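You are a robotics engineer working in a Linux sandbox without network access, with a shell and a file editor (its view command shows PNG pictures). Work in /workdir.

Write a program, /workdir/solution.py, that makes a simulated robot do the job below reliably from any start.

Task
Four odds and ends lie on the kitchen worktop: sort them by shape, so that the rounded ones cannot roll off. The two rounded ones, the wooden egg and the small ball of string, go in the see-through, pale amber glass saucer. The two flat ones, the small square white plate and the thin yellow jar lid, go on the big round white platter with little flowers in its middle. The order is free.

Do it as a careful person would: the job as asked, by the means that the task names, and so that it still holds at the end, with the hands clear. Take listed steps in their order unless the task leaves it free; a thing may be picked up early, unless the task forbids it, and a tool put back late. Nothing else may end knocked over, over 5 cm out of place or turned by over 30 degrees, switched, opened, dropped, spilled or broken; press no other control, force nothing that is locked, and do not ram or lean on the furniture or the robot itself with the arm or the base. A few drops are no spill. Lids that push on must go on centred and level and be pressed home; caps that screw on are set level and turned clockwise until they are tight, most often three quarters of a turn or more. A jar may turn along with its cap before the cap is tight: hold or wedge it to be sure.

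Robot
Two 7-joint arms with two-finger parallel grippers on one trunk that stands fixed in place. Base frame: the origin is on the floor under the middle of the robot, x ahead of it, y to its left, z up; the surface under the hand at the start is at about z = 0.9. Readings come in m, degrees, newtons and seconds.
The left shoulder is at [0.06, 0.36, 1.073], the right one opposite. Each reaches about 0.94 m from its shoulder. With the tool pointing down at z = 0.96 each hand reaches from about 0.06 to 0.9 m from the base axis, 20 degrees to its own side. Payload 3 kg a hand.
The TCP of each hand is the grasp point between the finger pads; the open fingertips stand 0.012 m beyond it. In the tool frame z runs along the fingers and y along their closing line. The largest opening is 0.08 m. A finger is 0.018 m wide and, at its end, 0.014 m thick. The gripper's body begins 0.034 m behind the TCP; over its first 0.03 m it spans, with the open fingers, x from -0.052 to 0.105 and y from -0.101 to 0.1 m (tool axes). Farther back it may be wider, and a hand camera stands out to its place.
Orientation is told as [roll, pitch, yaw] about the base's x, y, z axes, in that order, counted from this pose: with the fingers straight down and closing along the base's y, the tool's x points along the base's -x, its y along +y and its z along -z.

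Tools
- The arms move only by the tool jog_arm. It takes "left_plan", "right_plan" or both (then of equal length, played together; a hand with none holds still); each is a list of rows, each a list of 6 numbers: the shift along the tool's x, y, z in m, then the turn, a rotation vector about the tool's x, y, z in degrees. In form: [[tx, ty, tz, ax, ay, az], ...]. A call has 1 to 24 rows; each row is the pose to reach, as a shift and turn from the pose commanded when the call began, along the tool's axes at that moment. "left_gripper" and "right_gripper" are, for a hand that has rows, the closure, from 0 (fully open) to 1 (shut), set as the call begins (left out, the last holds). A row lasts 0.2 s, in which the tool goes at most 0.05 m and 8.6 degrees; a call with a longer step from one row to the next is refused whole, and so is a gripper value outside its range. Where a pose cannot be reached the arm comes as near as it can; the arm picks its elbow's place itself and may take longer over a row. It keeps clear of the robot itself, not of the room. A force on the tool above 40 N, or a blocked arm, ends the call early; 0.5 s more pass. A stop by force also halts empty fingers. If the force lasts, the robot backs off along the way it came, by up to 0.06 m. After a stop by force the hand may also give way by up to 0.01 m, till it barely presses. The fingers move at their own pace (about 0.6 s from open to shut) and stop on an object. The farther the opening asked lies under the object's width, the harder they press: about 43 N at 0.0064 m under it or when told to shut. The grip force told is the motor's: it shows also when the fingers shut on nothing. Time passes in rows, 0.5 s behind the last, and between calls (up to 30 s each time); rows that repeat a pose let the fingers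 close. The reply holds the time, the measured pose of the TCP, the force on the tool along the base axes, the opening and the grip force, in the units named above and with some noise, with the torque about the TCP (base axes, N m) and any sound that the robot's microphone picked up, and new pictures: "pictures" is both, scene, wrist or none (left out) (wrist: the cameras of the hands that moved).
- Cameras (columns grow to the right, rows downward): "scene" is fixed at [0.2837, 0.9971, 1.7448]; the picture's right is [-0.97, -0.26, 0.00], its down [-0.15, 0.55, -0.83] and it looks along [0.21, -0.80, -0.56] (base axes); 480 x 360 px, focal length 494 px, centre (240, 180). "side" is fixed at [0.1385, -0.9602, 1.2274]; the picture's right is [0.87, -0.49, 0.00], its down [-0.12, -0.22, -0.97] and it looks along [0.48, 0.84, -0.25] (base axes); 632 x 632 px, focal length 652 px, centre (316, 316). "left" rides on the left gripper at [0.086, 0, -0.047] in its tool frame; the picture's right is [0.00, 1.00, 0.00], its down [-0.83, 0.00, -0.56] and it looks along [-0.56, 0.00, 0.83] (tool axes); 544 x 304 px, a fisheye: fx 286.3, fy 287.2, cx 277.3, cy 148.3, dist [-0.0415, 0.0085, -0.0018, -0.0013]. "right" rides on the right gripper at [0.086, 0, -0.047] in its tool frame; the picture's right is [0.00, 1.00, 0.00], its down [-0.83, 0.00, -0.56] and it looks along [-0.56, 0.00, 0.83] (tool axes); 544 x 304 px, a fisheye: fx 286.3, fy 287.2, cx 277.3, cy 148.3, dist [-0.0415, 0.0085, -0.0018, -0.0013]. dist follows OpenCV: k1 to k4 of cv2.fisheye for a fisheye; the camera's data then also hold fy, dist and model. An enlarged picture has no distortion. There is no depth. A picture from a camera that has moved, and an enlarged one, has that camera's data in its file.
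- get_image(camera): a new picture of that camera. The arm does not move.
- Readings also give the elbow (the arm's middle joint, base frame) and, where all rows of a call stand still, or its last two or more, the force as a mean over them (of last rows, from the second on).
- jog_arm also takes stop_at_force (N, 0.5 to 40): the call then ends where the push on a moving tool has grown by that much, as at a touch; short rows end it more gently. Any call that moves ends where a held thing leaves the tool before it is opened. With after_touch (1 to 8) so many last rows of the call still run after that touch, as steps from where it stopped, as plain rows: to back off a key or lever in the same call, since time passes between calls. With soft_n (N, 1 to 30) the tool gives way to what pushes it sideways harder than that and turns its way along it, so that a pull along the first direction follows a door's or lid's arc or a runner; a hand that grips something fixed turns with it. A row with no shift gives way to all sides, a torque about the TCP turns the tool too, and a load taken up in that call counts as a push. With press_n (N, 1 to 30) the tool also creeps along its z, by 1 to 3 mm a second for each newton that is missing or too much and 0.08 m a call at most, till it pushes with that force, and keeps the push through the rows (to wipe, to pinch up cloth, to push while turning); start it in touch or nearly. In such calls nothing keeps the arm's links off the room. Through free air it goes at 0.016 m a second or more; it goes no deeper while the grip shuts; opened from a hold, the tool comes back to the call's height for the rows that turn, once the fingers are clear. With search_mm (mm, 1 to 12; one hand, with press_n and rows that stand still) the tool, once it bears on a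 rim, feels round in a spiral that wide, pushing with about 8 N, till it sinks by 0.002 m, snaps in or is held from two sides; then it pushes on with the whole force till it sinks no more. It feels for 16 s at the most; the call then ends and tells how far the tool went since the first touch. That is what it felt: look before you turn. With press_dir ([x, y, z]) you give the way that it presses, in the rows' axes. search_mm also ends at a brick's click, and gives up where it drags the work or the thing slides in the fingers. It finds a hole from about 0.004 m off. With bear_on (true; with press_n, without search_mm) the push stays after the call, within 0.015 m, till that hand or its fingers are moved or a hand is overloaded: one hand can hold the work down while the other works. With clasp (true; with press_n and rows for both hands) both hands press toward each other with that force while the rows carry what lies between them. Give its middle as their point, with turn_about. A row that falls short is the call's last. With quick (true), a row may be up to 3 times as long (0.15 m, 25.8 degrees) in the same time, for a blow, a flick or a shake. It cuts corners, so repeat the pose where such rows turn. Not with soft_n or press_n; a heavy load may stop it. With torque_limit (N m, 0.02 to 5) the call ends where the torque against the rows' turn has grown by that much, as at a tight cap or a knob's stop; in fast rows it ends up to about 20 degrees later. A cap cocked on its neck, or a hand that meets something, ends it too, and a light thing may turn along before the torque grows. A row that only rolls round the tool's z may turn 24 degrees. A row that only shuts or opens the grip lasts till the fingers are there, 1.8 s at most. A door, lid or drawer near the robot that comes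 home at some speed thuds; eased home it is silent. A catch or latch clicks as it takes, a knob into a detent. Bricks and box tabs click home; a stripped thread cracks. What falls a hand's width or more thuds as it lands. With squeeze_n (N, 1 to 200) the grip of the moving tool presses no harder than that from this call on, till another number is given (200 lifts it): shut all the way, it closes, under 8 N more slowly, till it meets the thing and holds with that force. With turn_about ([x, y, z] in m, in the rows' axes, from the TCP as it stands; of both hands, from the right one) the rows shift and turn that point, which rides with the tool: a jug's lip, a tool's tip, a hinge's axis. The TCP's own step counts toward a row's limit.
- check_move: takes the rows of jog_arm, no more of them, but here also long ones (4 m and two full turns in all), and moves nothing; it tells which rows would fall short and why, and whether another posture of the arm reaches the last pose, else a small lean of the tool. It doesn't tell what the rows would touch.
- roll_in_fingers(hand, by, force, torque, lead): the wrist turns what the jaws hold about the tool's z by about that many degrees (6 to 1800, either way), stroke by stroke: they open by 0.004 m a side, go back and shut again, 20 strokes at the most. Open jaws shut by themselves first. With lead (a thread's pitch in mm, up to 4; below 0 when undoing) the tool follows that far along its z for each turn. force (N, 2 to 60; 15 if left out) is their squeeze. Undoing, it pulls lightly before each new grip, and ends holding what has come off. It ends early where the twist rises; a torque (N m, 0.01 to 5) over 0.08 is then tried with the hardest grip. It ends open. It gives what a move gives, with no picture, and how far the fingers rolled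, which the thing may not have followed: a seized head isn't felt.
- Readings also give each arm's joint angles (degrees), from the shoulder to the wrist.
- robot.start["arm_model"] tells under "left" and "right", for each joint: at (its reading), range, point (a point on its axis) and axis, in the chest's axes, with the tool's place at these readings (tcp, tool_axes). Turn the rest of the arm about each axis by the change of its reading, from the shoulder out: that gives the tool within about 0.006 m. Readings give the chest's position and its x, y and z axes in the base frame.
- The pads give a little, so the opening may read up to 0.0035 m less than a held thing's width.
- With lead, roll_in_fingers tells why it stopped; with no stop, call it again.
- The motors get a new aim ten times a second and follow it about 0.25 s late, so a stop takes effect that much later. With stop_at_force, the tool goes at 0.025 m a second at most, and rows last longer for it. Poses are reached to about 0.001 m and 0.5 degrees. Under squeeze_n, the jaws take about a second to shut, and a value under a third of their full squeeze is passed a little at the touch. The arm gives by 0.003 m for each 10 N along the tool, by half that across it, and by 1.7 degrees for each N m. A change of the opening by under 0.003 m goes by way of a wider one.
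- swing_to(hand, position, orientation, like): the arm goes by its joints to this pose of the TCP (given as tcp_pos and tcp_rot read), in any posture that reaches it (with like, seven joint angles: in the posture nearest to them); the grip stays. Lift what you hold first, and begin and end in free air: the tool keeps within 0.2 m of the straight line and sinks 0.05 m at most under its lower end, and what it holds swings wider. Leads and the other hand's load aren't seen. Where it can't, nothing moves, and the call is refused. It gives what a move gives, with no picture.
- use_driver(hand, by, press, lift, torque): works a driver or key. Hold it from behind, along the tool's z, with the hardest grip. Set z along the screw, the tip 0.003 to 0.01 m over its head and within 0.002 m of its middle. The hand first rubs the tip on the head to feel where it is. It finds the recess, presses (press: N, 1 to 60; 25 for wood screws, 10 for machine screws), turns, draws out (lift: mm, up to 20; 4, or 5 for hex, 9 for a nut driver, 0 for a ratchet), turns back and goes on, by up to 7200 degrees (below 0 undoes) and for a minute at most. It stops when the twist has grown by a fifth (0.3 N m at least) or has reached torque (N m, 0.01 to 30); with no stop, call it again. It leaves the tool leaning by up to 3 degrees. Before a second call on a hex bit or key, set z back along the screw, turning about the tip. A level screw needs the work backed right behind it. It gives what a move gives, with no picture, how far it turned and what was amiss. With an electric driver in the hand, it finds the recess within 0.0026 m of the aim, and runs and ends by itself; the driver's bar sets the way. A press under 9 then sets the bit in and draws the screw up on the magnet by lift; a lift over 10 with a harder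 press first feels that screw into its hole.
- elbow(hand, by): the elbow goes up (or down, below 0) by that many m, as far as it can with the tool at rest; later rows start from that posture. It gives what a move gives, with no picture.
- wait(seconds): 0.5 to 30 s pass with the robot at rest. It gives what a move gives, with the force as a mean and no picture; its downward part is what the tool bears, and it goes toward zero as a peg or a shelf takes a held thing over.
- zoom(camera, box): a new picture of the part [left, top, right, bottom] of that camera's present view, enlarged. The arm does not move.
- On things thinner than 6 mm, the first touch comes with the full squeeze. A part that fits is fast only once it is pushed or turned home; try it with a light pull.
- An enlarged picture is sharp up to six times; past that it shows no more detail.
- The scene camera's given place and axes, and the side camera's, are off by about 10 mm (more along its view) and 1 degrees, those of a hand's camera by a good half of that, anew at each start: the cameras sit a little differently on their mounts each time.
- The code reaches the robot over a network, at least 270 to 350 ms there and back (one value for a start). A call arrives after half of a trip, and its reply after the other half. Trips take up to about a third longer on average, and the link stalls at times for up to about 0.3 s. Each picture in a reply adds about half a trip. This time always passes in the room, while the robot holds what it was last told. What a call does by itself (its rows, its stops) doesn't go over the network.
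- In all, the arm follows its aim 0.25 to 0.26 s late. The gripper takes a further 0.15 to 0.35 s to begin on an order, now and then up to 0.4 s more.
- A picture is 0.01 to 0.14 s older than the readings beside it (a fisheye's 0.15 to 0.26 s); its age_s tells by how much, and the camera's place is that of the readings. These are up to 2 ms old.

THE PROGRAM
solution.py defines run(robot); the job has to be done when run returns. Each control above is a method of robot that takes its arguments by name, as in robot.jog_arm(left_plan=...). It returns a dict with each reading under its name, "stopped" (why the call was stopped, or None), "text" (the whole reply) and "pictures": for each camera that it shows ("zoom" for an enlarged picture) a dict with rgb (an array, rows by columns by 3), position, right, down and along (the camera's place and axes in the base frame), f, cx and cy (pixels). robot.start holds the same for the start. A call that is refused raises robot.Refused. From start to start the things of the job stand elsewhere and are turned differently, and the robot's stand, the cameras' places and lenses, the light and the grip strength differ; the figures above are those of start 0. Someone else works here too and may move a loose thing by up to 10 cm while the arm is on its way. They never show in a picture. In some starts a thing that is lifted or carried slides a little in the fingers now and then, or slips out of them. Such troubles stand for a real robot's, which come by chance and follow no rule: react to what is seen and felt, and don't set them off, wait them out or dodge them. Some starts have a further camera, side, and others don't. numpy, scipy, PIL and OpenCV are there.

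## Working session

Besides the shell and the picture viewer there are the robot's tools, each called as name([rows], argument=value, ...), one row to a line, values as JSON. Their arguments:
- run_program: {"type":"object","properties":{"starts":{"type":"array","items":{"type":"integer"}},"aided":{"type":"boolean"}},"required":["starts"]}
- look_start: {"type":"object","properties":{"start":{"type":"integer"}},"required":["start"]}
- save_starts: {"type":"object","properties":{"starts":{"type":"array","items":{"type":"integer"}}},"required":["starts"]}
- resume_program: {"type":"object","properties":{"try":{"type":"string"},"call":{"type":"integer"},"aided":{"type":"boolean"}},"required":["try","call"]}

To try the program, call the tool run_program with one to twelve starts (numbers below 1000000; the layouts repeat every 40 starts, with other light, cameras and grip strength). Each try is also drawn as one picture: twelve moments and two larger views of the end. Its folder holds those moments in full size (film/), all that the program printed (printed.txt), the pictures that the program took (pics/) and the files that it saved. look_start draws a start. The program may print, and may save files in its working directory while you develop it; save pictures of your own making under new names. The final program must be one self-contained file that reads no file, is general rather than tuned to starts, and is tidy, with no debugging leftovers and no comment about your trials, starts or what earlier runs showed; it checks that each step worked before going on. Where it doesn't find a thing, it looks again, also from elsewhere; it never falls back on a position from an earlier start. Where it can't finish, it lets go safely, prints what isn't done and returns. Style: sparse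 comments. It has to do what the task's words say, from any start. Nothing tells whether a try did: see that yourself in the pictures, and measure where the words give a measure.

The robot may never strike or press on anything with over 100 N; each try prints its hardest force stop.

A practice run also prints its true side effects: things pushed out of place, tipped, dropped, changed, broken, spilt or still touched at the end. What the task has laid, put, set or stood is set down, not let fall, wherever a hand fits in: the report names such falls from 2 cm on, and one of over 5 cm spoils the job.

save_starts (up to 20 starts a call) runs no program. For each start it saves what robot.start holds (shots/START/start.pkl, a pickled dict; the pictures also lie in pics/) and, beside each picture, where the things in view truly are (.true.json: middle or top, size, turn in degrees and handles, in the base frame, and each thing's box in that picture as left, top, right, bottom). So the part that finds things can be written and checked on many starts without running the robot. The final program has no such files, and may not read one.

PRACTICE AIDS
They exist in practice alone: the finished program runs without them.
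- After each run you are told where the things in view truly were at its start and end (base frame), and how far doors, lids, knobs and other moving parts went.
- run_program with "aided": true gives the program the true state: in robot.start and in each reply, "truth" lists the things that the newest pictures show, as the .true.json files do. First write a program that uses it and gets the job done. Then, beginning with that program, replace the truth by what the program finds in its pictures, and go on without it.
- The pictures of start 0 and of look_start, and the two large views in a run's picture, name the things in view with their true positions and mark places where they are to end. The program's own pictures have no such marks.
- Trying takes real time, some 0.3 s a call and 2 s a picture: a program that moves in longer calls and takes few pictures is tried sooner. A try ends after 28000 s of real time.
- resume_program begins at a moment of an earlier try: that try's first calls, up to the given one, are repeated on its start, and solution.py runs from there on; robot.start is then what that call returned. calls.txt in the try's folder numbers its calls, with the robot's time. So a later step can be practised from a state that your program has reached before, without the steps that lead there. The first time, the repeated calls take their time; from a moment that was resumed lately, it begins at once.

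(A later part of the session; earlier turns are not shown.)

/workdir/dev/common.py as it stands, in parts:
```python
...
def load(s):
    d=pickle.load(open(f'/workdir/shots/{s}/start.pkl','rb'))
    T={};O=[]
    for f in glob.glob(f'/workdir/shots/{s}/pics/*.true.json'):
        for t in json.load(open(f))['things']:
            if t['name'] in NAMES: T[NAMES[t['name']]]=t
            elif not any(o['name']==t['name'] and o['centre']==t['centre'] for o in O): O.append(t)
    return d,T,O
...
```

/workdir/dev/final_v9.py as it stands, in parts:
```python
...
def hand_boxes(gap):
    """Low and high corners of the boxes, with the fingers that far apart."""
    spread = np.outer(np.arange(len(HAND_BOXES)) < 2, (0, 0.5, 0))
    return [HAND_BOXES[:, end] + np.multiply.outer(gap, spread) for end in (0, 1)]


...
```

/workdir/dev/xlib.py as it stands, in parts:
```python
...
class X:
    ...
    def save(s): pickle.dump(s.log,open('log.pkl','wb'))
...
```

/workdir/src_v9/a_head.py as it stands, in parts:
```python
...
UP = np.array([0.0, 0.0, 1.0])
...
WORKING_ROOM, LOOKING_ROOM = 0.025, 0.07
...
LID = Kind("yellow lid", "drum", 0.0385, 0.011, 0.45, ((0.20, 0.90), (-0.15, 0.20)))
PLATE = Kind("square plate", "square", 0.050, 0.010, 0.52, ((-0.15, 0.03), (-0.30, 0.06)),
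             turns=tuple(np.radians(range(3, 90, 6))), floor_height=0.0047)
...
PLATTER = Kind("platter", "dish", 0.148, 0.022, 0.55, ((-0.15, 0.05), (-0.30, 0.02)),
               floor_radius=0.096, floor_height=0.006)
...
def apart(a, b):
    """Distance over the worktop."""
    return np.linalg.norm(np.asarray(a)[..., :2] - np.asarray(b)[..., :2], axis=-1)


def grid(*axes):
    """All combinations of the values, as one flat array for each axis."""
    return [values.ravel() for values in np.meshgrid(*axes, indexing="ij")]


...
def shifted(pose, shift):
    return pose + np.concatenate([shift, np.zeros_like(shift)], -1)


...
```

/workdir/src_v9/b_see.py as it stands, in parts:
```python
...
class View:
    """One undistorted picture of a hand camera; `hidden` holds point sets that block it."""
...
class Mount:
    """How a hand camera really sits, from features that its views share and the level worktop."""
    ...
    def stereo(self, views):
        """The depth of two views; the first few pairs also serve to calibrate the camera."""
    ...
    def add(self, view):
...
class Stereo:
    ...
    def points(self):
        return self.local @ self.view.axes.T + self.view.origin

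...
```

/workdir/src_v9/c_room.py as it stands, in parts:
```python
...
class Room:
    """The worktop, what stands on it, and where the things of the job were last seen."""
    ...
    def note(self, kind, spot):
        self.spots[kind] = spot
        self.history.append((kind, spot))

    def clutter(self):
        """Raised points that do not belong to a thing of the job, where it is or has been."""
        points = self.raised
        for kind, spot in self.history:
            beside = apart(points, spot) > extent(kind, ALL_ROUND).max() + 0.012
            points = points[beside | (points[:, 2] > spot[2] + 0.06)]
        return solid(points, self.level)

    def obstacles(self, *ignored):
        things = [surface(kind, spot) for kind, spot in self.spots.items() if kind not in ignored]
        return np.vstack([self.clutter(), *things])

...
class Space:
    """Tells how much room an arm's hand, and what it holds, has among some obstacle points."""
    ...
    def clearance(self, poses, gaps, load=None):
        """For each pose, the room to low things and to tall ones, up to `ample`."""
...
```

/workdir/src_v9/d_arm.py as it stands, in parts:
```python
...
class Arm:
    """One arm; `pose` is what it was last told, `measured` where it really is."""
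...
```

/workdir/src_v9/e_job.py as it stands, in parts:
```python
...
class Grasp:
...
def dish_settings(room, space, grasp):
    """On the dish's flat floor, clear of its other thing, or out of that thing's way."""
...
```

run_program(starts=[224,230,231,233,234,237], aided=true)

```text
start 224: the program ran to its end; ended at 410 s after 195 calls; force stops 0; side effects: none; picture: runs/032_start224/film.png
truly, at the start (base frame, m): darning egg middle [0.578, 0.324, 0.92], turned 2.0 degrees; amber glass saucer middle [0.324, 0.526, 0.911], turned -39.0 degrees; small ball of kitchen string middle [0.624, 0.403, 0.921], turned -97.0 degrees; pulp tray middle [0.477, 0.439, 0.905], turned -163.0 degrees; floral cake platter middle [0.764, 0.23, 0.911], turned -135.0 degrees; spare jar lid middle [0.223, 0.701, 0.905], turned 107.0 degrees; murex shell middle [0.56, 0.653, 0.963], turned -73.0 degrees; wicker table mat middle [0.555, 0.675, 0.904], turned -135.0 degrees; upturned steel saucepan middle [0.801, -0.066, 0.962], turned -159.0 degrees; dishwasher programme dial middle [0.649, 0.114, 0.782], turned to 0.0 degrees (shut 0.0, open 210.0); left tilt-out flap middle [0.55, -0.175, 0.787], turned to -0.0 degrees (shut 0.0, open 40.0); red jar lid middle [0.799, 0.552, 0.911], turned -135.0 degrees; washing machine programme dial middle [0.315, 0.448, 0.772], turned to -0.0 degrees (shut 0.0, open 210.0); dishwasher start button middle [0.416, 0.354, 0.755], slid to -0.0 (shut 0.0, open 0.004); dishwasher load dial middle [0.451, 0.311, 0.768], turned to 0.0 degrees (shut 0.0, open 90.0); wooden cutlery tray middle [0.73, 0.767, 0.942], turned -135.0 degrees
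truly, at the end (base frame, m): darning egg middle [0.336, 0.53, 0.925], turned 22.0 degrees; amber glass saucer middle [0.324, 0.526, 0.911], turned -39.0 degrees; small ball of kitchen string middle [0.297, 0.554, 0.926], turned -141.0 degrees; pulp tray middle [0.766, 0.192, 0.911], turned -178.0 degrees; floral cake platter middle [0.764, 0.23, 0.911], turned -135.0 degrees; spare jar lid middle [0.709, 0.293, 0.915], turned 137.0 degrees; murex shell middle [0.56, 0.653, 0.963], turned -73.0 degrees; washing machine programme dial middle [0.315, 0.448, 0.772], turned to -0.0 degrees (shut 0.0, open 210.0); dishwasher load dial middle [0.451, 0.311, 0.768], turned to 0.0 degrees (shut 0.0, open 90.0); dishwasher start button middle [0.416, 0.354, 0.755], slid to -0.0 (shut 0.0, open 0.004); watering can middle [0.405, -0.696, 0.905], turned -171.0 degrees; right tilt-out flap middle [0.214, -0.51, 0.787], turned to -0.0 degrees (shut 0.0, open 40.0); washing machine temperature dial middle [0.248, 0.515, 0.774], turned to -0.0 degrees (shut 0.0, open 210.0); wicker table mat middle [0.555, 0.675, 0.904], turned -135.0 degrees
truly, parts that move: dishwasher programme dial turns from 0 (shut) to 210 (open) degrees: 0 at the start, 0 to 0 on the way, 0 at the end; left tilt-out flap turns from 0 (shut) to 40 (open) degrees: -0 at the start, -0 to -0 on the way, -0 at the end; washing machine programme dial turns from 0 (shut) to 210 (open) degrees: -0 at the start, -0 to -0 on the way, -0 at the end; dishwasher start button slides from 0 (shut) to 4 (open) mm: -0 at the start, -0 to -0 on the way, -0 at the end; dishwasher load dial turns from 0 (shut) to 90 (open) degrees: 0 at the start, 0 to 0 on the way, 0 at the end; washing machine temperature dial turns from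 0 (shut) to 210 (open) degrees: -0 at the start, -0 to -0 on the way, -0 at the end; right tilt-out flap turns from 0 (shut) to 40 (open) degrees: -0 at the start, -0 to -0 on the way, -0 at the end; tap spout turns from 0 (shut) to 90 (open) degrees: 0 at the start, 0 to 0 on the way, 0 at the end
Setback: the left arm did not get through: stopped in row 20 (left hand): the held thing left the tool; the commanded pose is now the measured one.
Setback: the left arm did not get through: stopped in row 10 (left hand): the held thing left the tool; the commanded pose is now the measured one.
Done: the square plate lies in its place, the platter.
Done: the yellow lid lies in its place, the platter.
Done: the wooden egg lies in its place, the glass saucer.
Done: the ball of string lies in its place, the glass saucer.

start 230: the program ran to its end; ended at 528 s after 253 calls; force stops 0; side effects: none; picture: runs/032_start230/film.png
truly, at the start (base frame, m): darning egg middle [0.693, -0.229, 0.92], turned 5.0 degrees; amber glass saucer middle [0.633, -0.063, 0.911], turned 180.0 degrees; small ball of kitchen string middle [0.84, -0.179, 0.921], turned -106.0 degrees; pulp tray middle [0.6, -0.21, 0.905], turned -180.0 degrees; floral cake platter middle [0.703, -0.428, 0.911], turned -180.0 degrees; spare jar lid middle [0.668, 0.296, 0.905], turned -166.0 degrees; washing machine temperature dial middle [0.539, 0.139, 0.774], turned to -0.0 degrees (shut 0.0, open 210.0); washing machine spin dial middle [0.539, 0.214, 0.774], turned to -0.0 degrees (shut 0.0, open 90.0); washing machine programme dial middle [0.539, 0.044, 0.772], turned to -0.0 degrees (shut 0.0, open 210.0); cheese cube middle [0.66, 0.44, 0.919], turned 162.0 degrees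; washing machine start button middle [0.544, 0.294, 0.772], slid to -0.0 (shut 0.0, open 0.004); murex shell middle [0.858, 0.016, 0.963], turned -118.0 degrees; upturned steel saucepan middle [0.52, -0.663, 0.962], turned 156.0 degrees; dishwasher programme dial middle [0.539, -0.429, 0.782], turned to 0.0 degrees (shut 0.0, open 210.0); cheese cube middle [0.71, 0.44, 0.919], turned -171.0 degrees; small cheese board middle [0.71, 0.44, 0.904], turned -90.0 degrees
truly, at the end (base frame, m): darning egg middle [0.632, -0.047, 0.925], turned 8.0 degrees; amber glass saucer middle [0.633, -0.063, 0.911], turned 180.0 degrees; small ball of kitchen string middle [0.606, -0.09, 0.926], turned -121.0 degrees; pulp tray middle [0.701, -0.391, 0.911], turned 180.0 degrees; floral cake platter middle [0.703, -0.428, 0.911], turned -180.0 degrees; spare jar lid middle [0.677, -0.483, 0.911], turned -126.0 degrees; cheese cube middle [0.66, 0.44, 0.919], turned 162.0 degrees; upturned steel saucepan middle [0.52, -0.663, 0.962], turned 156.0 degrees; cheese saucer middle [0.64, 0.57, 0.907], turned -90.0 degrees; left tilt-out flap middle [0.266, -0.563, 0.787], turned to -0.0 degrees (shut 0.0, open 40.0); dishwasher programme dial middle [0.539, -0.429, 0.782], turned to 0.0 degrees (shut 0.0, open 210.0); cheese grater crank middle [0.737, 0.555, 1.042], turned to -0.1 degrees (shut 0.0, open 360.0); cheese cube middle [0.71, 0.44, 0.919], turned -171.0 degrees; small cheese board middle [0.71, 0.44, 0.904], turned -90.0 degrees
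truly, parts that move: washing machine temperature dial turns from 0 (shut) to 210 (open) degrees: -0 at the start, -0 to -0 on the way, -0 at the end; washing machine spin dial turns from 0 (shut) to 90 (open) degrees: -0 at the start, -0 to -0 on the way, -0 at the end; washing machine programme dial turns from 0 (shut) to 210 (open) degrees: -0 at the start, -0 to -0 on the way, -0 at the end; washing machine start button slides from 0 (shut) to 4 (open) mm: -0 at the start, -0 to -0 on the way, -0 at the end; dishwasher programme dial turns from 0 (shut) to 210 (open) degrees: 0 at the start, 0 to 0 on the way, 0 at the end; left tilt-out flap turns from 0 (shut) to 40 (open) degrees: -0 at the start, -0 to -0 on the way, -0 at the end; cheese grater crank turns from 0 (shut) to 360 (open) degrees: -0.1 at the start, -0.1 to -0.1 on the way, -0.1 at the end; dishwasher load dial turns from 0 (shut) to 90 (open) degrees: 0 at the start, 0 to 0 on the way, 0 at the end
Setback: the left arm did not get through: stopped in row 12 (left hand): the held thing left the tool; the commanded pose is now the measured one.
Setback: the wooden egg is no longer where it was.
Done: the square plate lies in its place, the platter.
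Done: the yellow lid lies in its place, the platter.
Done: the wooden egg lies in its place, the glass saucer.
Done: the ball of string lies in its place, the glass saucer.

start 231: the program ran to its end; ended at 409 s after 201 calls; force stops 0; side effects: none; picture: runs/032_start231/film.png
truly, at the start (base frame, m): darning egg middle [0.713, -0.22, 0.92], turned 70.0 degrees; amber glass saucer middle [0.651, -0.048, 0.911], turned -85.0 degrees; small ball of kitchen string middle [0.846, -0.191, 0.921], turned -46.0 degrees; pulp tray middle [0.6, -0.21, 0.905], turned -180.0 degrees; floral cake platter middle [0.703, -0.428, 0.911], turned -180.0 degrees; spare jar lid middle [0.626, 0.307, 0.905], turned 132.0 degrees; dishwasher programme dial middle [0.539, -0.429, 0.782], turned to 0.0 degrees (shut 0.0, open 210.0); cheese cube middle [0.66, 0.44, 0.919], turned 162.0 degrees; dishwasher load dial middle [0.539, -0.149, 0.768], turned to 0.0 degrees (shut 0.0, open 90.0); murex shell middle [0.858, 0.016, 0.963], turned -118.0 degrees; cheese cube middle [0.71, 0.44, 0.919], turned -171.0 degrees; upturned steel saucepan middle [0.52, -0.663, 0.962], turned 156.0 degrees; honey dipper middle [0.869, -0.555, 1.087], turned -140.0 degrees; small cheese board middle [0.71, 0.44, 0.904], turned -90.0 degrees; washing machine temperature dial middle [0.539, 0.139, 0.774], turned to -0.0 degrees (shut 0.0, open 210.0); washing machine spin dial middle [0.539, 0.214, 0.774], turned to -0.0 degrees (shut 0.0, open 90.0)
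truly, at the end (base frame, m): darning egg middle [0.651, -0.037, 0.925], turned 85.0 degrees; amber glass saucer middle [0.651, -0.048, 0.911], turned -85.0 degrees; small ball of kitchen string middle [0.665, -0.081, 0.926], turned -75.0 degrees; pulp tray middle [0.702, -0.389, 0.911], turned -180.0 degrees; floral cake platter middle [0.703, -0.428, 0.911], turned -180.0 degrees; spare jar lid middle [0.68, -0.48, 0.911], turned 161.0 degrees; cheese cube middle [0.66, 0.44, 0.919], turned 162.0 degrees; upturned steel saucepan middle [0.52, -0.663, 0.962], turned 156.0 degrees; cheese saucer middle [0.64, 0.57, 0.907], turned -90.0 degrees; dishwasher programme dial middle [0.539, -0.429, 0.782], turned to 0.0 degrees (shut 0.0, open 210.0); cheese grater crank middle [0.737, 0.555, 1.042], turned to -0.1 degrees (shut 0.0, open 360.0); left tilt-out flap middle [0.266, -0.563, 0.787], turned to -0.0 degrees (shut 0.0, open 40.0); cheese cube middle [0.71, 0.44, 0.919], turned -171.0 degrees; small cheese board middle [0.71, 0.44, 0.904], turned -90.0 degrees
truly, parts that move: dishwasher programme dial turns from 0 (shut) to 210 (open) degrees: 0 at the start, 0 to 0 on the way, 0 at the end; dishwasher load dial turns from 0 (shut) to 90 (open) degrees: 0 at the start, 0 to 0 on the way, 0 at the end; washing machine temperature dial turns from 0 (shut) to 210 (open) degrees: -0 at the start, -0 to -0 on the way, -0 at the end; washing machine spin dial turns from 0 (shut) to 90 (open) degrees: -0 at the start, -0 to -0 on the way, -0 at the end; cheese grater crank turns from 0 (shut) to 360 (open) degrees: -0.1 at the start, -0.1 to -0.1 on the way, -0.1 at the end; left tilt-out flap turns from 0 (shut) to 40 (open) degrees: -0 at the start, -0 to -0 on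 the way, -0 at the end; washing machine start button slides from 0 (shut) to 4 (open) mm: -0 at the start, -0 to -0 on the way, -0 at the end; washing machine programme dial turns from 0 (shut) to 210 (open) degrees: -0 at the start, -0 to -0 on the way, -0 at the end
Done: the square plate lies in its place, the platter.
Done: the yellow lid lies in its place, the platter.
Done: the wooden egg lies in its place, the glass saucer.
Done: the ball of string lies in its place, the glass saucer.

start 233: the program ran to its end; ended at 416 s after 207 calls; force stops 0; side effects: none; picture: runs/032_start233/film.png
truly, at the start (base frame, m): darning egg middle [0.706, -0.255, 0.92], turned -137.0 degrees; amber glass saucer middle [0.602, -0.025, 0.911], turned 172.0 degrees; small ball of kitchen string middle [0.858, -0.291, 0.921], turned -160.0 degrees; pulp tray middle [0.6, -0.26, 0.905], turned -180.0 degrees; floral cake platter middle [0.703, -0.478, 0.911], turned -180.0 degrees; spare jar lid middle [0.743, 0.15, 0.905], turned 55.0 degrees; murex shell middle [0.858, -0.034, 0.963], turned -118.0 degrees; washing machine temperature dial middle [0.539, 0.089, 0.774], turned to -0.0 degrees (shut 0.0, open 210.0); washing machine programme dial middle [0.539, -0.006, 0.772], turned to -0.0 degrees (shut 0.0, open 210.0); wicker table mat middle [0.87, -0.015, 0.904], turned -180.0 degrees; washing machine spin dial middle [0.539, 0.164, 0.774], turned to -0.0 degrees (shut 0.0, open 90.0); cheese cube middle [0.66, 0.39, 0.919], turned 162.0 degrees; cheese cube middle [0.71, 0.39, 0.919], turned -171.0 degrees
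truly, at the end (base frame, m): darning egg middle [0.587, -0.012, 0.925], turned -137.0 degrees; amber glass saucer middle [0.602, -0.025, 0.911], turned 172.0 degrees; small ball of kitchen string middle [0.636, -0.027, 0.926], turned -160.0 degrees; pulp tray middle [0.704, -0.517, 0.911], turned -180.0 degrees; floral cake platter middle [0.703, -0.478, 0.911], turned 180.0 degrees; spare jar lid middle [0.7, -0.422, 0.911], turned 100.0 degrees; cheese cube middle [0.66, 0.39, 0.919], turned 162.0 degrees; cheese saucer middle [0.64, 0.52, 0.907], turned -90.0 degrees; cheese grater crank middle [0.737, 0.505, 1.042], turned to -0.1 degrees (shut 0.0, open 360.0); cheese cube middle [0.71, 0.39, 0.919], turned -171.0 degrees; upturned steel saucepan middle [0.52, -0.713, 0.962], turned 156.0 degrees; dishwasher programme dial middle [0.539, -0.479, 0.782], turned to 0.0 degrees (shut 0.0, open 210.0); small cheese board middle [0.71, 0.39, 0.904], turned -90.0 degrees
truly, parts that move: washing machine temperature dial turns from 0 (shut) to 210 (open) degrees: -0 at the start, -0 to -0 on the way, -0 at the end; washing machine programme dial turns from 0 (shut) to 210 (open) degrees: -0 at the start, -0 to -0 on the way, -0 at the end; washing machine spin dial turns from 0 (shut) to 90 (open) degrees: -0 at the start, -0 to -0 on the way, -0 at the end; washing machine start button slides from 0 (shut) to 4 (open) mm: -0 at the start, -0 to -0 on the way, -0 at the end; cheese grater crank turns from 0 (shut) to 360 (open) degrees: -0.1 at the start, -0.1 to -0.1 on the way, -0.1 at the end; dishwasher programme dial turns from 0 (shut) to 210 (open) degrees: 0 at the start, 0 to 0 on the way, 0 at the end; detergent drawer slides from 0 (shut) to 150 (open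) mm: 0 at the start, 0 to 0 on the way, 0 at the end; dishwasher load dial turns from 0 (shut) to 90 (open) degrees: 0 at the start, 0 to 0 on the way, 0 at the end
Done: the square plate lies in its place, the platter.
Done: the yellow lid lies in its place, the platter.
Done: the wooden egg lies in its place, the glass saucer.
Done: the ball of string lies in its place, the glass saucer.

start 234: the program ran to its end; ended at 410 s after 206 calls; force stops 0; side effects: darning egg tipped; picture: runs/032_start234/film.png
truly, at the start (base frame, m): darning egg middle [0.758, -0.276, 0.92], turned 150.0 degrees; amber glass saucer middle [0.683, -0.113, 0.911], turned 180.0 degrees; small ball of kitchen string middle [0.859, -0.264, 0.921], turned 119.0 degrees; pulp tray middle [0.65, -0.26, 0.905], turned -180.0 degrees; floral cake platter middle [0.753, -0.478, 0.911], turned -180.0 degrees; spare jar lid middle [0.623, 0.15, 0.905], turned 94.0 degrees; upturned steel saucepan middle [0.57, -0.713, 0.962], turned 156.0 degrees; dishwasher programme dial middle [0.589, -0.479, 0.782], turned to 0.0 degrees (shut 0.0, open 210.0); washing machine temperature dial middle [0.589, 0.089, 0.774], turned to -0.0 degrees (shut 0.0, open 210.0); washing machine spin dial middle [0.589, 0.164, 0.774], turned to -0.0 degrees (shut 0.0, open 90.0); washing machine programme dial middle [0.589, -0.006, 0.772], turned to -0.0 degrees (shut 0.0, open 210.0); cheese cube middle [0.71, 0.39, 0.919], turned 162.0 degrees; murex shell middle [0.908, -0.034, 0.963], turned -118.0 degrees; washing machine start button middle [0.594, 0.244, 0.772], slid to -0.0 (shut 0.0, open 0.004); left tilt-out flap middle [0.316, -0.613, 0.787], turned to -0.0 degrees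 (shut 0.0, open 40.0); honey dipper middle [0.919, -0.605, 1.087], turned -140.0 degrees
truly, at the end (base frame, m): darning egg middle [0.713, -0.124, 0.925], turned -165.0 degrees; amber glass saucer middle [0.683, -0.113, 0.911], turned -180.0 degrees; small ball of kitchen string middle [0.66, -0.115, 0.926], turned 119.0 degrees; pulp tray middle [0.717, -0.513, 0.913], turned 134.0 degrees; floral cake platter middle [0.753, -0.478, 0.911], turned 180.0 degrees; spare jar lid middle [0.783, -0.446, 0.911], turned 94.0 degrees; cheese cube middle [0.71, 0.39, 0.919], turned 162.0 degrees; cheese saucer middle [0.69, 0.52, 0.907], turned -90.0 degrees; left tilt-out flap middle [0.316, -0.613, 0.787], turned to -0.0 degrees (shut 0.0, open 40.0)
truly, parts that move: dishwasher programme dial turns from 0 (shut) to 210 (open) degrees: 0 at the start, 0 to 0 on the way, 0 at the end; washing machine temperature dial turns from 0 (shut) to 210 (open) degrees: -0 at the start, -0 to -0 on the way, -0 at the end; washing machine spin dial turns from 0 (shut) to 90 (open) degrees: -0 at the start, -0 to -0 on the way, -0 at the end; washing machine programme dial turns from 0 (shut) to 210 (open) degrees: -0 at the start, -0 to -0 on the way, -0 at the end; washing machine start button slides from 0 (shut) to 4 (open) mm: -0 at the start, -0 to -0 on the way, -0 at the end; left tilt-out flap turns from 0 (shut) to 40 (open) degrees: -0 at the start, -0 to -0 on the way, -0 at the end; cheese grater crank turns from 0 (shut) to 360 (open) degrees: -0.1 at the start, -0.1 to -0.1 on the way, -0.1 at the end; dishwasher load dial turns from 0 (shut) to 90 (open) degrees: 0 at the start, 0 to 0 on the way, 0 at the end
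Setback: the right arm did not get through: stopped in row 1 (right hand): the held thing left the tool; the commanded pose is now the measured one.
Setback: the square plate is no longer where it was.
Setback: the right arm did not get through: stopped in row 12 (right hand): the held thing left the tool; the commanded pose is now the measured one.
Done: the square plate lies in its place, the platter.
Done: the yellow lid lies in its place, the platter.
Done: the wooden egg lies in its place, the glass saucer.
Done: the ball of string lies in its place, the glass saucer.

start 237: the program ran to its end; ended at 399 s after 189 calls; force stops 0; side effects: none; picture: runs/032_start237/film.png
truly, at the start (base frame, m): darning egg middle [0.561, 0.437, 0.92], turned 72.0 degrees; amber glass saucer middle [0.323, 0.566, 0.911], turned 157.0 degrees; small ball of kitchen string middle [0.508, 0.489, 0.921], turned 147.0 degrees; pulp tray middle [0.537, 0.311, 0.905], turned -135.0 degrees; floral cake platter middle [0.764, 0.23, 0.911], turned -135.0 degrees; spare jar lid middle [0.193, 0.718, 0.905], turned -144.0 degrees; murex shell middle [0.56, 0.653, 0.963], turned -73.0 degrees; wicker table mat middle [0.555, 0.675, 0.904], turned -135.0 degrees; washing machine programme dial middle [0.315, 0.448, 0.772], turned to -0.0 degrees (shut 0.0, open 210.0); dishwasher start button middle [0.416, 0.354, 0.755], slid to -0.0 (shut 0.0, open 0.004); dishwasher programme dial middle [0.649, 0.114, 0.782], turned to 0.0 degrees (shut 0.0, open 210.0); dishwasher load dial middle [0.451, 0.311, 0.768], turned to 0.0 degrees (shut 0.0, open 90.0); washing machine temperature dial middle [0.248, 0.515, 0.774], turned to -0.0 degrees (shut 0.0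, open 210.0); upturned steel saucepan middle [0.801, -0.066, 0.962], turned -159.0 degrees; washing machine spin dial middle [0.195, 0.568, 0.774], turned to -0.0 degrees (shut 0.0, open 90.0); red jar lid middle [0.799, 0.552, 0.911], turned -135.0 degrees
truly, at the end (base frame, m): darning egg middle [0.307, 0.581, 0.925], turned 42.0 degrees; amber glass saucer middle [0.323, 0.566, 0.911], turned 157.0 degrees; small ball of kitchen string middle [0.358, 0.565, 0.926], turned 118.0 degrees; pulp tray middle [0.76, 0.19, 0.911], turned -90.0 degrees; floral cake platter middle [0.764, 0.23, 0.911], turned -135.0 degrees; spare jar lid middle [0.762, 0.288, 0.911], turned -176.0 degrees; murex shell middle [0.56, 0.653, 0.963], turned -73.0 degrees; washing machine programme dial middle [0.315, 0.448, 0.772], turned to -0.0 degrees (shut 0.0, open 210.0); dishwasher load dial middle [0.451, 0.311, 0.768], turned to 0.0 degrees (shut 0.0, open 90.0); dishwasher start button middle [0.416, 0.354, 0.755], slid to -0.0 (shut 0.0, open 0.004); watering can middle [0.405, -0.696, 0.905], turned -171.0 degrees; right tilt-out flap middle [0.214, -0.51, 0.787], turned to -0.0 degrees (shut 0.0, open 40.0); washing machine temperature dial middle [0.248, 0.515, 0.774], turned to -0.0 degrees (shut 0.0, open 210.0); wicker table mat middle [0.555, 0.675, 0.904], turned -135.0 degrees
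truly, parts that move: washing machine programme dial turns from 0 (shut) to 210 (open) degrees: -0 at the start, -0 to -0 on the way, -0 at the end; dishwasher start button slides from 0 (shut) to 4 (open) mm: -0 at the start, -0 to -0 on the way, -0 at the end; dishwasher programme dial turns from 0 (shut) to 210 (open) degrees: 0 at the start, 0 to 0 on the way, 0 at the end; dishwasher load dial turns from 0 (shut) to 90 (open) degrees: 0 at the start, 0 to 0 on the way, 0 at the end; washing machine temperature dial turns from 0 (shut) to 210 (open) degrees: -0 at the start, -0 to -0 on the way, -0 at the end; washing machine spin dial turns from 0 (shut) to 90 (open) degrees: -0 at the start, -0 to -0 on the way, -0 at the end; left tilt-out flap turns from 0 (shut) to 40 (open) degrees: -0 at the start, -0 to -0 on the way, -0 at the end; right tilt-out flap turns from 0 (shut) to 40 (open) degrees: -0 at the start, -0 to -0 on the way, -0 at the end
Done: the square plate lies in its place, the platter.
Done: the yellow lid lies in its place, the platter.
Done: the wooden egg lies in its place, the glass saucer.
Done: the ball of string lies in its place, the glass saucer.
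```

```bash
cd /workdir && cat > dev/t_block.py <<'EOF'
import json,pickle,numpy as np,glob
exec(open('dev/final_v9.py').read())
cam_axes=np.array([[0,1,0],[-.83,0,-.56],[-.56,0,.83]]).T
for n in (138,173,268):
    j=json.load(open(f'runs/031_start224/pics/{n}_zoom.json'))
    A=np.stack([j[k] for k in('right','down','along')],1)
    R=A@np.linalg.inv(cam_axes); tcp=np.array(j['position'])-R@[0.086,0,-0.047]
    print(n,'tcp',tcp.round(3),'x',R[:,0].round(2),'z',R[:,2].round(2))
    for run in ('032_start224','032_start237'):
        P=pickle.load(open(f'runs/{run}/log.pkl','rb'))['clutter']
        for drop in (0,.02,.04):
            L=(P-(tcp-[0,0,drop]))@R; L[:,1]=abs(L[:,1])
            lo,hi=hand_boxes(0.076)
            d=np.array([np.linalg.norm(L-np.clip(L,a,b),axis=1) for a,b in zip(lo,hi)])
            b,i=np.unravel_index(d.argmin(),d.shape)
            print('   ',run,'drop',drop,'nearest',round(d.min(),3),'box',b,P[i].round(3),'n<5mm',(d.min(0)<.005).sum())
EOF
python3 dev/t_block.py; sed -n '115,128p' runs/031_start224/calls.txt | tr '\n' ';'; grep -n "zoom" runs/031_start224/calls.txt | sed -n '33,37p' | tr '\n' ';'; grep -E "^pick|^set_down|SETBACK" runs/032_start224/trace.txt | cut -c1-150
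```

```text
138 tcp [0.812 0.23  0.963] x [ 0.98 -0.18  0.01] z [ 0.01 -0.   -1.  ]
    032_start224 drop 0 nearest 0.0 box 4 [0.9   0.218 1.015] n<5mm 50
    032_start224 drop 0.02 nearest 0.0 box 4 [0.903 0.209 0.996] n<5mm 29
    032_start224 drop 0.04 nearest 0.0 box 4 [0.911 0.207 0.989] n<5mm 37
    032_start237 drop 0 nearest 0.0 box 4 [0.891 0.219 1.043] n<5mm 43
    032_start237 drop 0.02 nearest 0.0 box 4 [0.912 0.217 1.009] n<5mm 14
    032_start237 drop 0.04 nearest 0.0 box 4 [0.912 0.217 1.009] n<5mm 9
173 tcp [0.811 0.23  0.964] x [ 0.98 -0.21 -0.  ] z [-0. -0. -1.]
    032_start224 drop 0 nearest 0.0 box 4 [0.9   0.218 1.015] n<5mm 52
    032_start224 drop 0.02 nearest 0.0 box 4 [0.908 0.194 0.995] n<5mm 28
    032_start224 drop 0.04 nearest 0.0 box 4 [0.911 0.207 0.989] n<5mm 33
    032_start237 drop 0 nearest 0.0 box 4 [0.891 0.219 1.043] n<5mm 44
    032_start237 drop 0.02 nearest 0.0 box 4 [0.912 0.217 1.009] n<5mm 9
    032_start237 drop 0.04 nearest 0.0 box 4 [0.912 0.217 1.009] n<5mm 9
268 tcp [0.808 0.249 0.964] x [-0.84 -0.54 -0.  ] z [ 0.  0. -1.]
    032_start224 drop 0 nearest 0.0 box 3 [0.895 0.197 1.059] n<5mm 82
    032_start224 drop 0.02 nearest 0.0 box 5 [0.901 0.224 1.055] n<5mm 90
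    032_start224 drop 0.04 nearest 0.0 box 5 [0.901 0.224 1.055] n<5mm 67
    032_start237 drop 0 nearest 0.0 box 3 [0.887 0.221 1.043] n<5mm 26
    032_start237 drop 0.02 nearest 0.0 box 3 [0.887 0.221 1.043] n<5mm 46
    032_start237 drop 0.04 nearest 0.0 box 5 [0.891 0.219 1.043] n<5mm 44
115 243.9 s jog_arm;116 245.5 s check_move;117 251.2 s jog_arm;118 255.8 s jog_arm;119 261.4 s jog_arm;120 262.9 s jog_arm;121 266.4 s jog_arm;122 268.0 s jog_arm;123 270.4 s jog_arm;124 270.9 s check_move;125 273.7 s jog_arm;126 274.1 s zoom;127 275.9 s jog_arm;128 276.2 s zoom;96:96 196.7 s zoom;101:101 208.3 s zoom;112:112 239.1 s zoom;126:126 274.1 s zoom;128:128 276.2 s zoom;pick @65 t128.3 left square plate [0.462, 0.484, 0.919] [18.0, 0.0, 0.0] gap 0.026 clear [0.025, 0.025]
set_down @75 t151.1 [0.762, 0.239, 0.925] [3.0, 0.0, 0.0] spot [0.764, 0.192, 0.906, 0.046, 0.0, 0.0] clear [0.025, 0.021]
pick @96 t193.7 left yellow lid [0.222, 0.7, 0.914] [64.0, 0.0, 0.0] gap 0.080 clear [0.025, 0.025]
SETBACK the left arm did not get through: stopped in row 20 (left hand): the held thing left the tool; the commanded pose is now the measured one
pick @128 t259.7 left wooden egg [0.578, 0.322, 0.916] [-72.0, 0.0, 0.0] gap 0.063 clear [0.018, 0.025]
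SETBACK the left arm did not get through: stopped in row 10 (left hand): the held thing left the tool; the commanded pose is now the measured one
pick @149 t308.1 left wooden egg [0.556, 0.337, 0.916] [23.0, 0.0, 0.0] gap 0.080 clear [0.025, 0.025]
set_down @156 t324.1 [0.333, 0.53, 0.921] [23.0, 0.0, 0.0] spot [0.333, 0.53, 0.905, 1.969, 0.0, 0.0] clear [0.004, 0.025]
pick @172 t354.7 left ball of string [0.624, 0.403, 0.923] [4.0, 0.0, 0.0] gap 0.060 clear [0.025, 0.025]
set_down @180 t373.4 [0.295, 0.554, 0.928] [-41.0, 0.0, 0.0] spot [0.295, 0.554, 0.905, -0.785, 0.0, 0.0] clear [0.005, 0.025]
```

```bash
cd /workdir && cat > dev/t_remap.py <<'EOF'
"""Rebuild the map of an unaided run from its pictures: t_remap.py RUN LAST_PIC"""
import json,pickle,numpy as np,glob,sys,os
from PIL import Image
exec(''.join(open(f).read() for f in sorted(glob.glob(os.environ.get('SRC','src')+'/*.py'))))
cam_axes=np.array([[0,1,0],[-.83,0,-.56],[-.56,0,.83]]).T
def load(run,last):
    pics=[]
    for f in sorted(glob.glob(f'runs/{run}/pics/*_zoom.png')):
        n=int(f.split('/')[-1][:3])
        if n>last: break
        j=json.load(open(f[:-4]+'.json')); j['rgb']=np.array(Image.open(f).convert('RGB')); j['n']=n
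        pics.append(j)
    return pics
def view(j,mount):
    A=np.stack([j[k] for k in('right','down','along')],1); R=A@np.linalg.inv(cam_axes)
    tcp=np.array(j['position'])-R@[0.086,0,-0.047]
    parts=[np.transpose(grid(*zip(lo,hi)))*(1,s,1)@R.T+tcp for g in (0.0,0.04,0.08) for lo,hi in islice(zip(*hand_boxes(g)),3) for s in(-1,1)]
    v=View(j,mount,parts); v.n=j['n']; return v
if __name__=='__main__':
    pics=load(sys.argv[1],int(sys.argv[2]))
    print({k:v for k,v in pics[0].items() if k!='rgb'})
EOF
python3 dev/t_remap.py 031_start224 130
```

```text
{'position': [0.3903, 0.5021, 1.1731], 'right': [-0.0009, 1.0, -0.0], 'down': [0.8265, 0.0008, 0.5629], 'along': [0.5629, 0.0004, -0.8265], 'f': 290.1, 'cx': 272.4, 'cy': 272.2, 'age_s': 0.181, 'n': 1}
```

```bash
cd /workdir && cat > dev/t_224.py <<'EOF'
exec(open('dev/t_remap.py').read().split("if __name__")[0])
import matplotlib; matplotlib.use('Agg'); import matplotlib.pyplot as plt
pics={j['n']:j for j in load('031_start224',130)}
print([(n,np.round(j['position'],2).tolist()) for n,j in pics.items() if n<64])
EOF
python3 dev/t_224.py 2>&1 | tail -3
```

```text
    import matplotlib; matplotlib.use('Agg'); import matplotlib.pyplot as plt
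    ^^^^^^^^^^^^^^^^^
ModuleNotFoundError: No module named 'matplotlib'
```

```bash
cd /workdir && sed -i '/matplotlib/d' dev/t_224.py && python3 dev/t_224.py
```

```text
[(1, [0.39, 0.5, 1.17]), (3, [0.39, 0.56, 1.18]), (4, [0.45, 0.01, 1.17]), (7, [0.45, -0.05, 1.17]), (13, [0.29, 0.14, 1.21]), (16, [0.33, 0.19, 1.21]), (20, [0.38, 0.3, 1.24]), (22, [0.39, 0.37, 1.23]), (28, [0.33, -0.19, 1.21]), (31, [0.29, -0.14, 1.21]), (35, [0.39, -0.37, 1.23]), (37, [0.38, -0.3, 1.23]), (44, [0.38, 0.27, 1.23]), (46, [0.32, 0.3, 1.23]), (50, [0.55, 0.24, 1.15]), (53, [0.56, 0.29, 1.15]), (57, [0.42, 0.4, 1.07]), (59, [0.42, 0.45, 1.07]), (63, [0.66, 0.2, 1.11])]
```

```bash
cd /workdir && cat > dev/t_224.py <<'EOF'
exec(open('dev/t_remap.py').read().split("if __name__")[0])
pics={j['n']:j for j in load('031_start224',130)}
L,R=Mount(),Mount(); room=Room()
pairs=[(1,3,L),(4,7,R),(13,16,L),(20,22,L),(28,31,R),(35,37,R),(44,46,L),(50,53,L),(57,59,L),(63,66,L),(69,72,L),(77,79,L),(99,101,L),(105,107,L),(111,113,L),(117,119,L)]
for a,b,m in pairs:
    room.add(m.stereo([view(pics[a],m),view(pics[b],m)]),np.array([[0,0,5.]]))
room.note(PLATTER,np.array([.764,.23,.9,0,0,0]))
allp=room.points[room.points[:,2]>.914]
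sets={'all':allp,'raised':room.raised,'clutter':room.clutter(),'other run':pickle.load(open('runs/032_start224/log.pkl','rb'))['clutter']}
im=np.full((640,1280,3),255,np.uint8)
for k,(name,P) in enumerate(sets.items()):
    S=P[(abs(P[:,1]-.22)<.025)&(P[:,0]>.75)&(P[:,0]<1.05)]
    for x,y,z in S: cv2.circle(im,(int(320*k+(x-.75)*1050),int(300-(z-.9)*1050)),1,(0,0,200),-1)
    cv2.rectangle(im,(int(320*k+(.832-.75)*1050),int(300-(1.063-.9)*1050)),(int(320*k+(.915-.75)*1050),int(300-(1.012-.9)*1050)),(0,150,0),1)
    T=P[(abs(P[:,1]-.22)<.15)&(P[:,0]>.75)&(P[:,0]<1.05)]
    for x,y,z in T[np.argsort(T[:,2])]:
        c=cv2.applyColorMap(np.uint8([[np.clip((z-.9)/.2*255,0,255)]]),cv2.COLORMAP_JET)[0,0].tolist()
        cv2.circle(im,(int(320*k+(x-.75)*1050),int(480-(y-.22)*1050)),1,c,-1)
    cv2.putText(im,name,(320*k+5,20),0,.6,(0,0,0))
cv2.imwrite('view/m224.png',im)
pickle.dump(sets,open('dev/cache/m224.pkl','wb'))
o=Image.new('RGB',(1260,420))
for k,n in enumerate((63,69,117)): o.paste(Image.fromarray(pics[n]['rgb']).resize((420,420)),(420*k,0))
o.save('view/s224b.png')
EOF
python3 dev/t_224.py
```

```text
(no output)
```

View /workdir/view/m224.png

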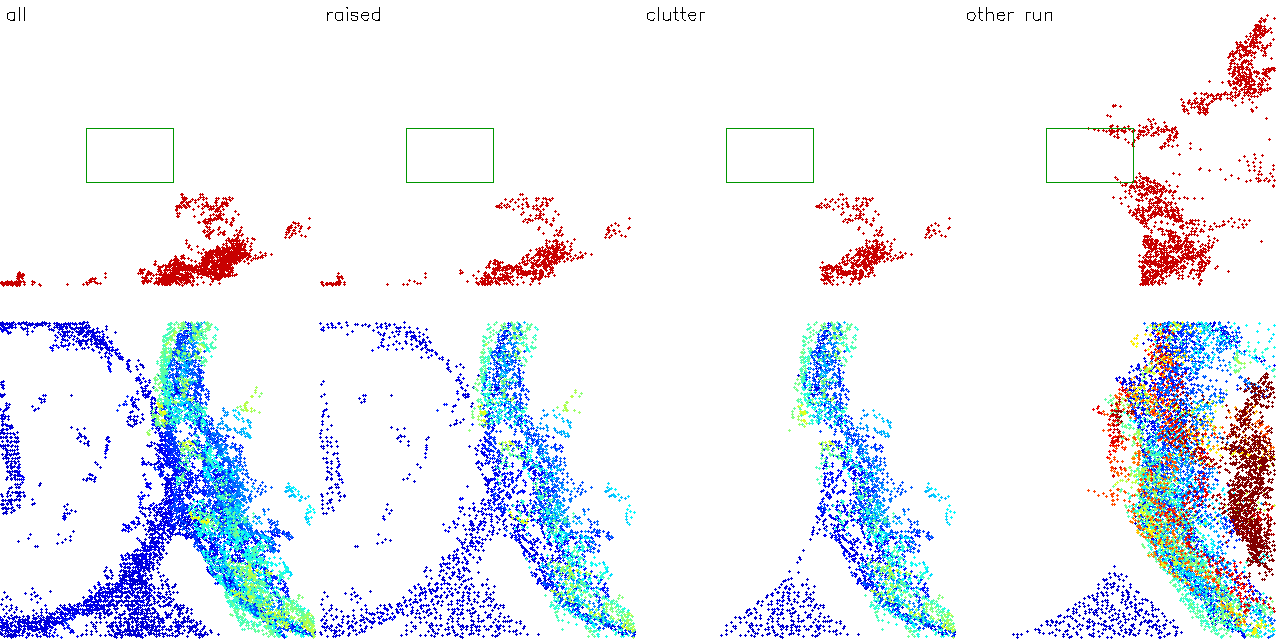

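View /workdir/view/s224b.png

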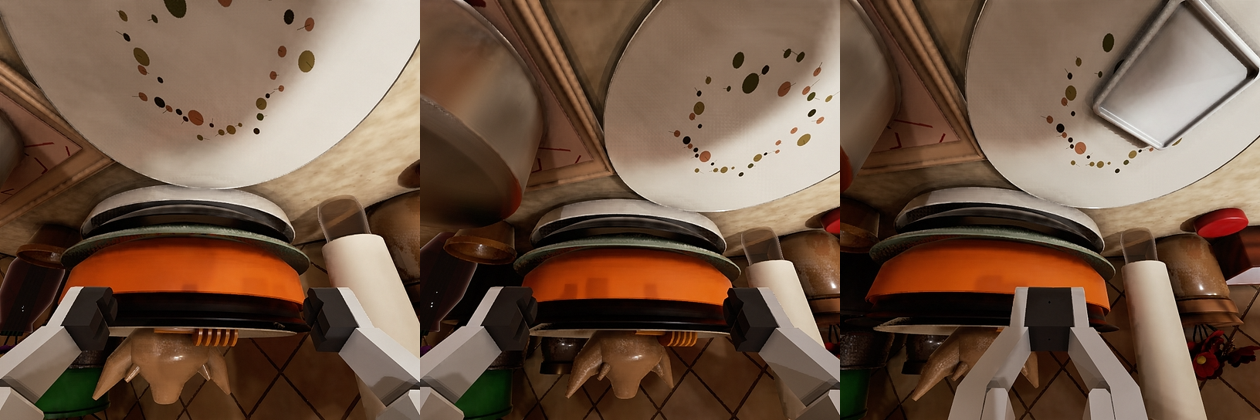

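```bash
cd /workdir && python3 - <<'EOF'
s=open('dev/t_remap.py').read()
s=s.replace("def view(j,mount):","def view(j,mount,gap=0.08):").replace("for g in (0.0,0.04,0.08)","for g in (gap,)")
open('dev/t_remap.py','w').write(s)
s=open('dev/t_224.py').read()
s=s.replace("view(pics[a],m),view(pics[b],m)","view(pics[a],m,.08 if a<90 else 0),view(pics[b],m,.08 if a<90 else 0)")
s=s.replace("pickle.dump(sets,","sets['points']=room.points; sets['level']=room.level\npickle.dump(sets,")
open('dev/t_224.py','w').write(s)
EOF
python3 dev/t_224.py; cat > dev/t_set.py <<'EOF'
"""Where does the lid go for plates all over the platter; clearance in the fuller maps"""
import pickle,glob,os,sys,numpy as np,types
exec(''.join(open(f).read() for f in sorted(glob.glob(os.environ.get('SRC','src')+'/*.py'))))
M=pickle.load(open('dev/cache/m224.pkl','rb'))
start=pickle.load(open('shots/24/start.pkl','rb'))
arm=Arm(types.SimpleNamespace(start=start),'left'); arm.held=LID
full=np.vstack([pickle.load(open(f'runs/{r}/log.pkl','rb'))['clutter'] for r in('032_start224','032_start237')])
C=np.array([.764,.23,.9,0,0,0])
res=[]
cases=[(.711,.236,7,64)]+[(.764+r*np.cos(a),.23+r*np.sin(a),t,y) for r in(.0,.03,.055) for a in np.radians([90,135,180,225]) for t,y in((7,64),(40,50))]
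for x,y,t,yaw in cases:
    room=Room(); room.raised=M['raised']; room.points=M['points']; room.note(PLATTER,C); room.note(PLATE,np.array([x,y,.906,np.radians(t),0,0]))
    sp=Space(arm,room,room.obstacles(),WORKING_ROOM); tr=Space(arm,room,full,WORKING_ROOM)
    g=Grasp(LID,np.array([.22,.7,.9,0,0,0]),np.array([0,0,.014,yaw,0,0.]),.08)
    o=next(dish_settings(room,sp,g),None)
    if o is None: print('none',x,y); res.append(np.nan); continue
    p,s=o; c=tr.clearance(np.array([shifted(p,UP*h) for h in(0,.02,.04)]),.077)[:,1].min()
    res.append(c)
    if len(res)==1 or c<0.002: print(np.round([x,y],3),'pose',p[:4].round(3),'r',round(apart(s,C),3),'own',sp.clearance(p[None],.08)[0].round(3),'true',round(c,3))
res=np.array(res); print('n',len(res),'<0:',(res<0).sum(),'<5mm',(res<.005).sum(),'none',np.isnan(res).sum())
EOF
python3 dev/t_set.py
```

```text
[0.711 0.236] pose [ 0.802  0.23   0.92  19.   ] r 0.038 own [0.021 0.006] true -0.005
none 0.764 0.23
none 0.764 0.23
none 0.764 0.23
none 0.764 0.23
none 0.764 0.23
none 0.764 0.23
none 0.764 0.23
none 0.764 0.23
[0.743 0.251] pose [  0.79    0.168   0.921 -70.   ] r 0.067 own [0.008 0.017] true -0.005
[0.734 0.23 ] pose [  0.793   0.159   0.923 -70.   ] r 0.077 own [0.004 0.017] true -0.005
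[0.764 0.285] pose [ 0.764  0.182  0.92  79.   ] r 0.048 own [0.018 0.025] true -0.0
[0.725 0.269] pose [  0.782   0.186   0.92  -70.   ] r 0.048 own [0.022 0.018] true -0.005
[0.709 0.23 ] pose [ 0.802  0.23   0.92  19.   ] r 0.038 own [0.022 0.006] true -0.005
[0.709 0.23 ] pose [  0.79    0.168   0.921 -70.   ] r 0.067 own [0.008 0.017] true -0.005
[0.725 0.191] pose [   0.798    0.264    0.92  -130.   ] r 0.048 own [0.021 0.01 ] true -0.005
n 25 <0: 8 <5mm 8 none 8
```

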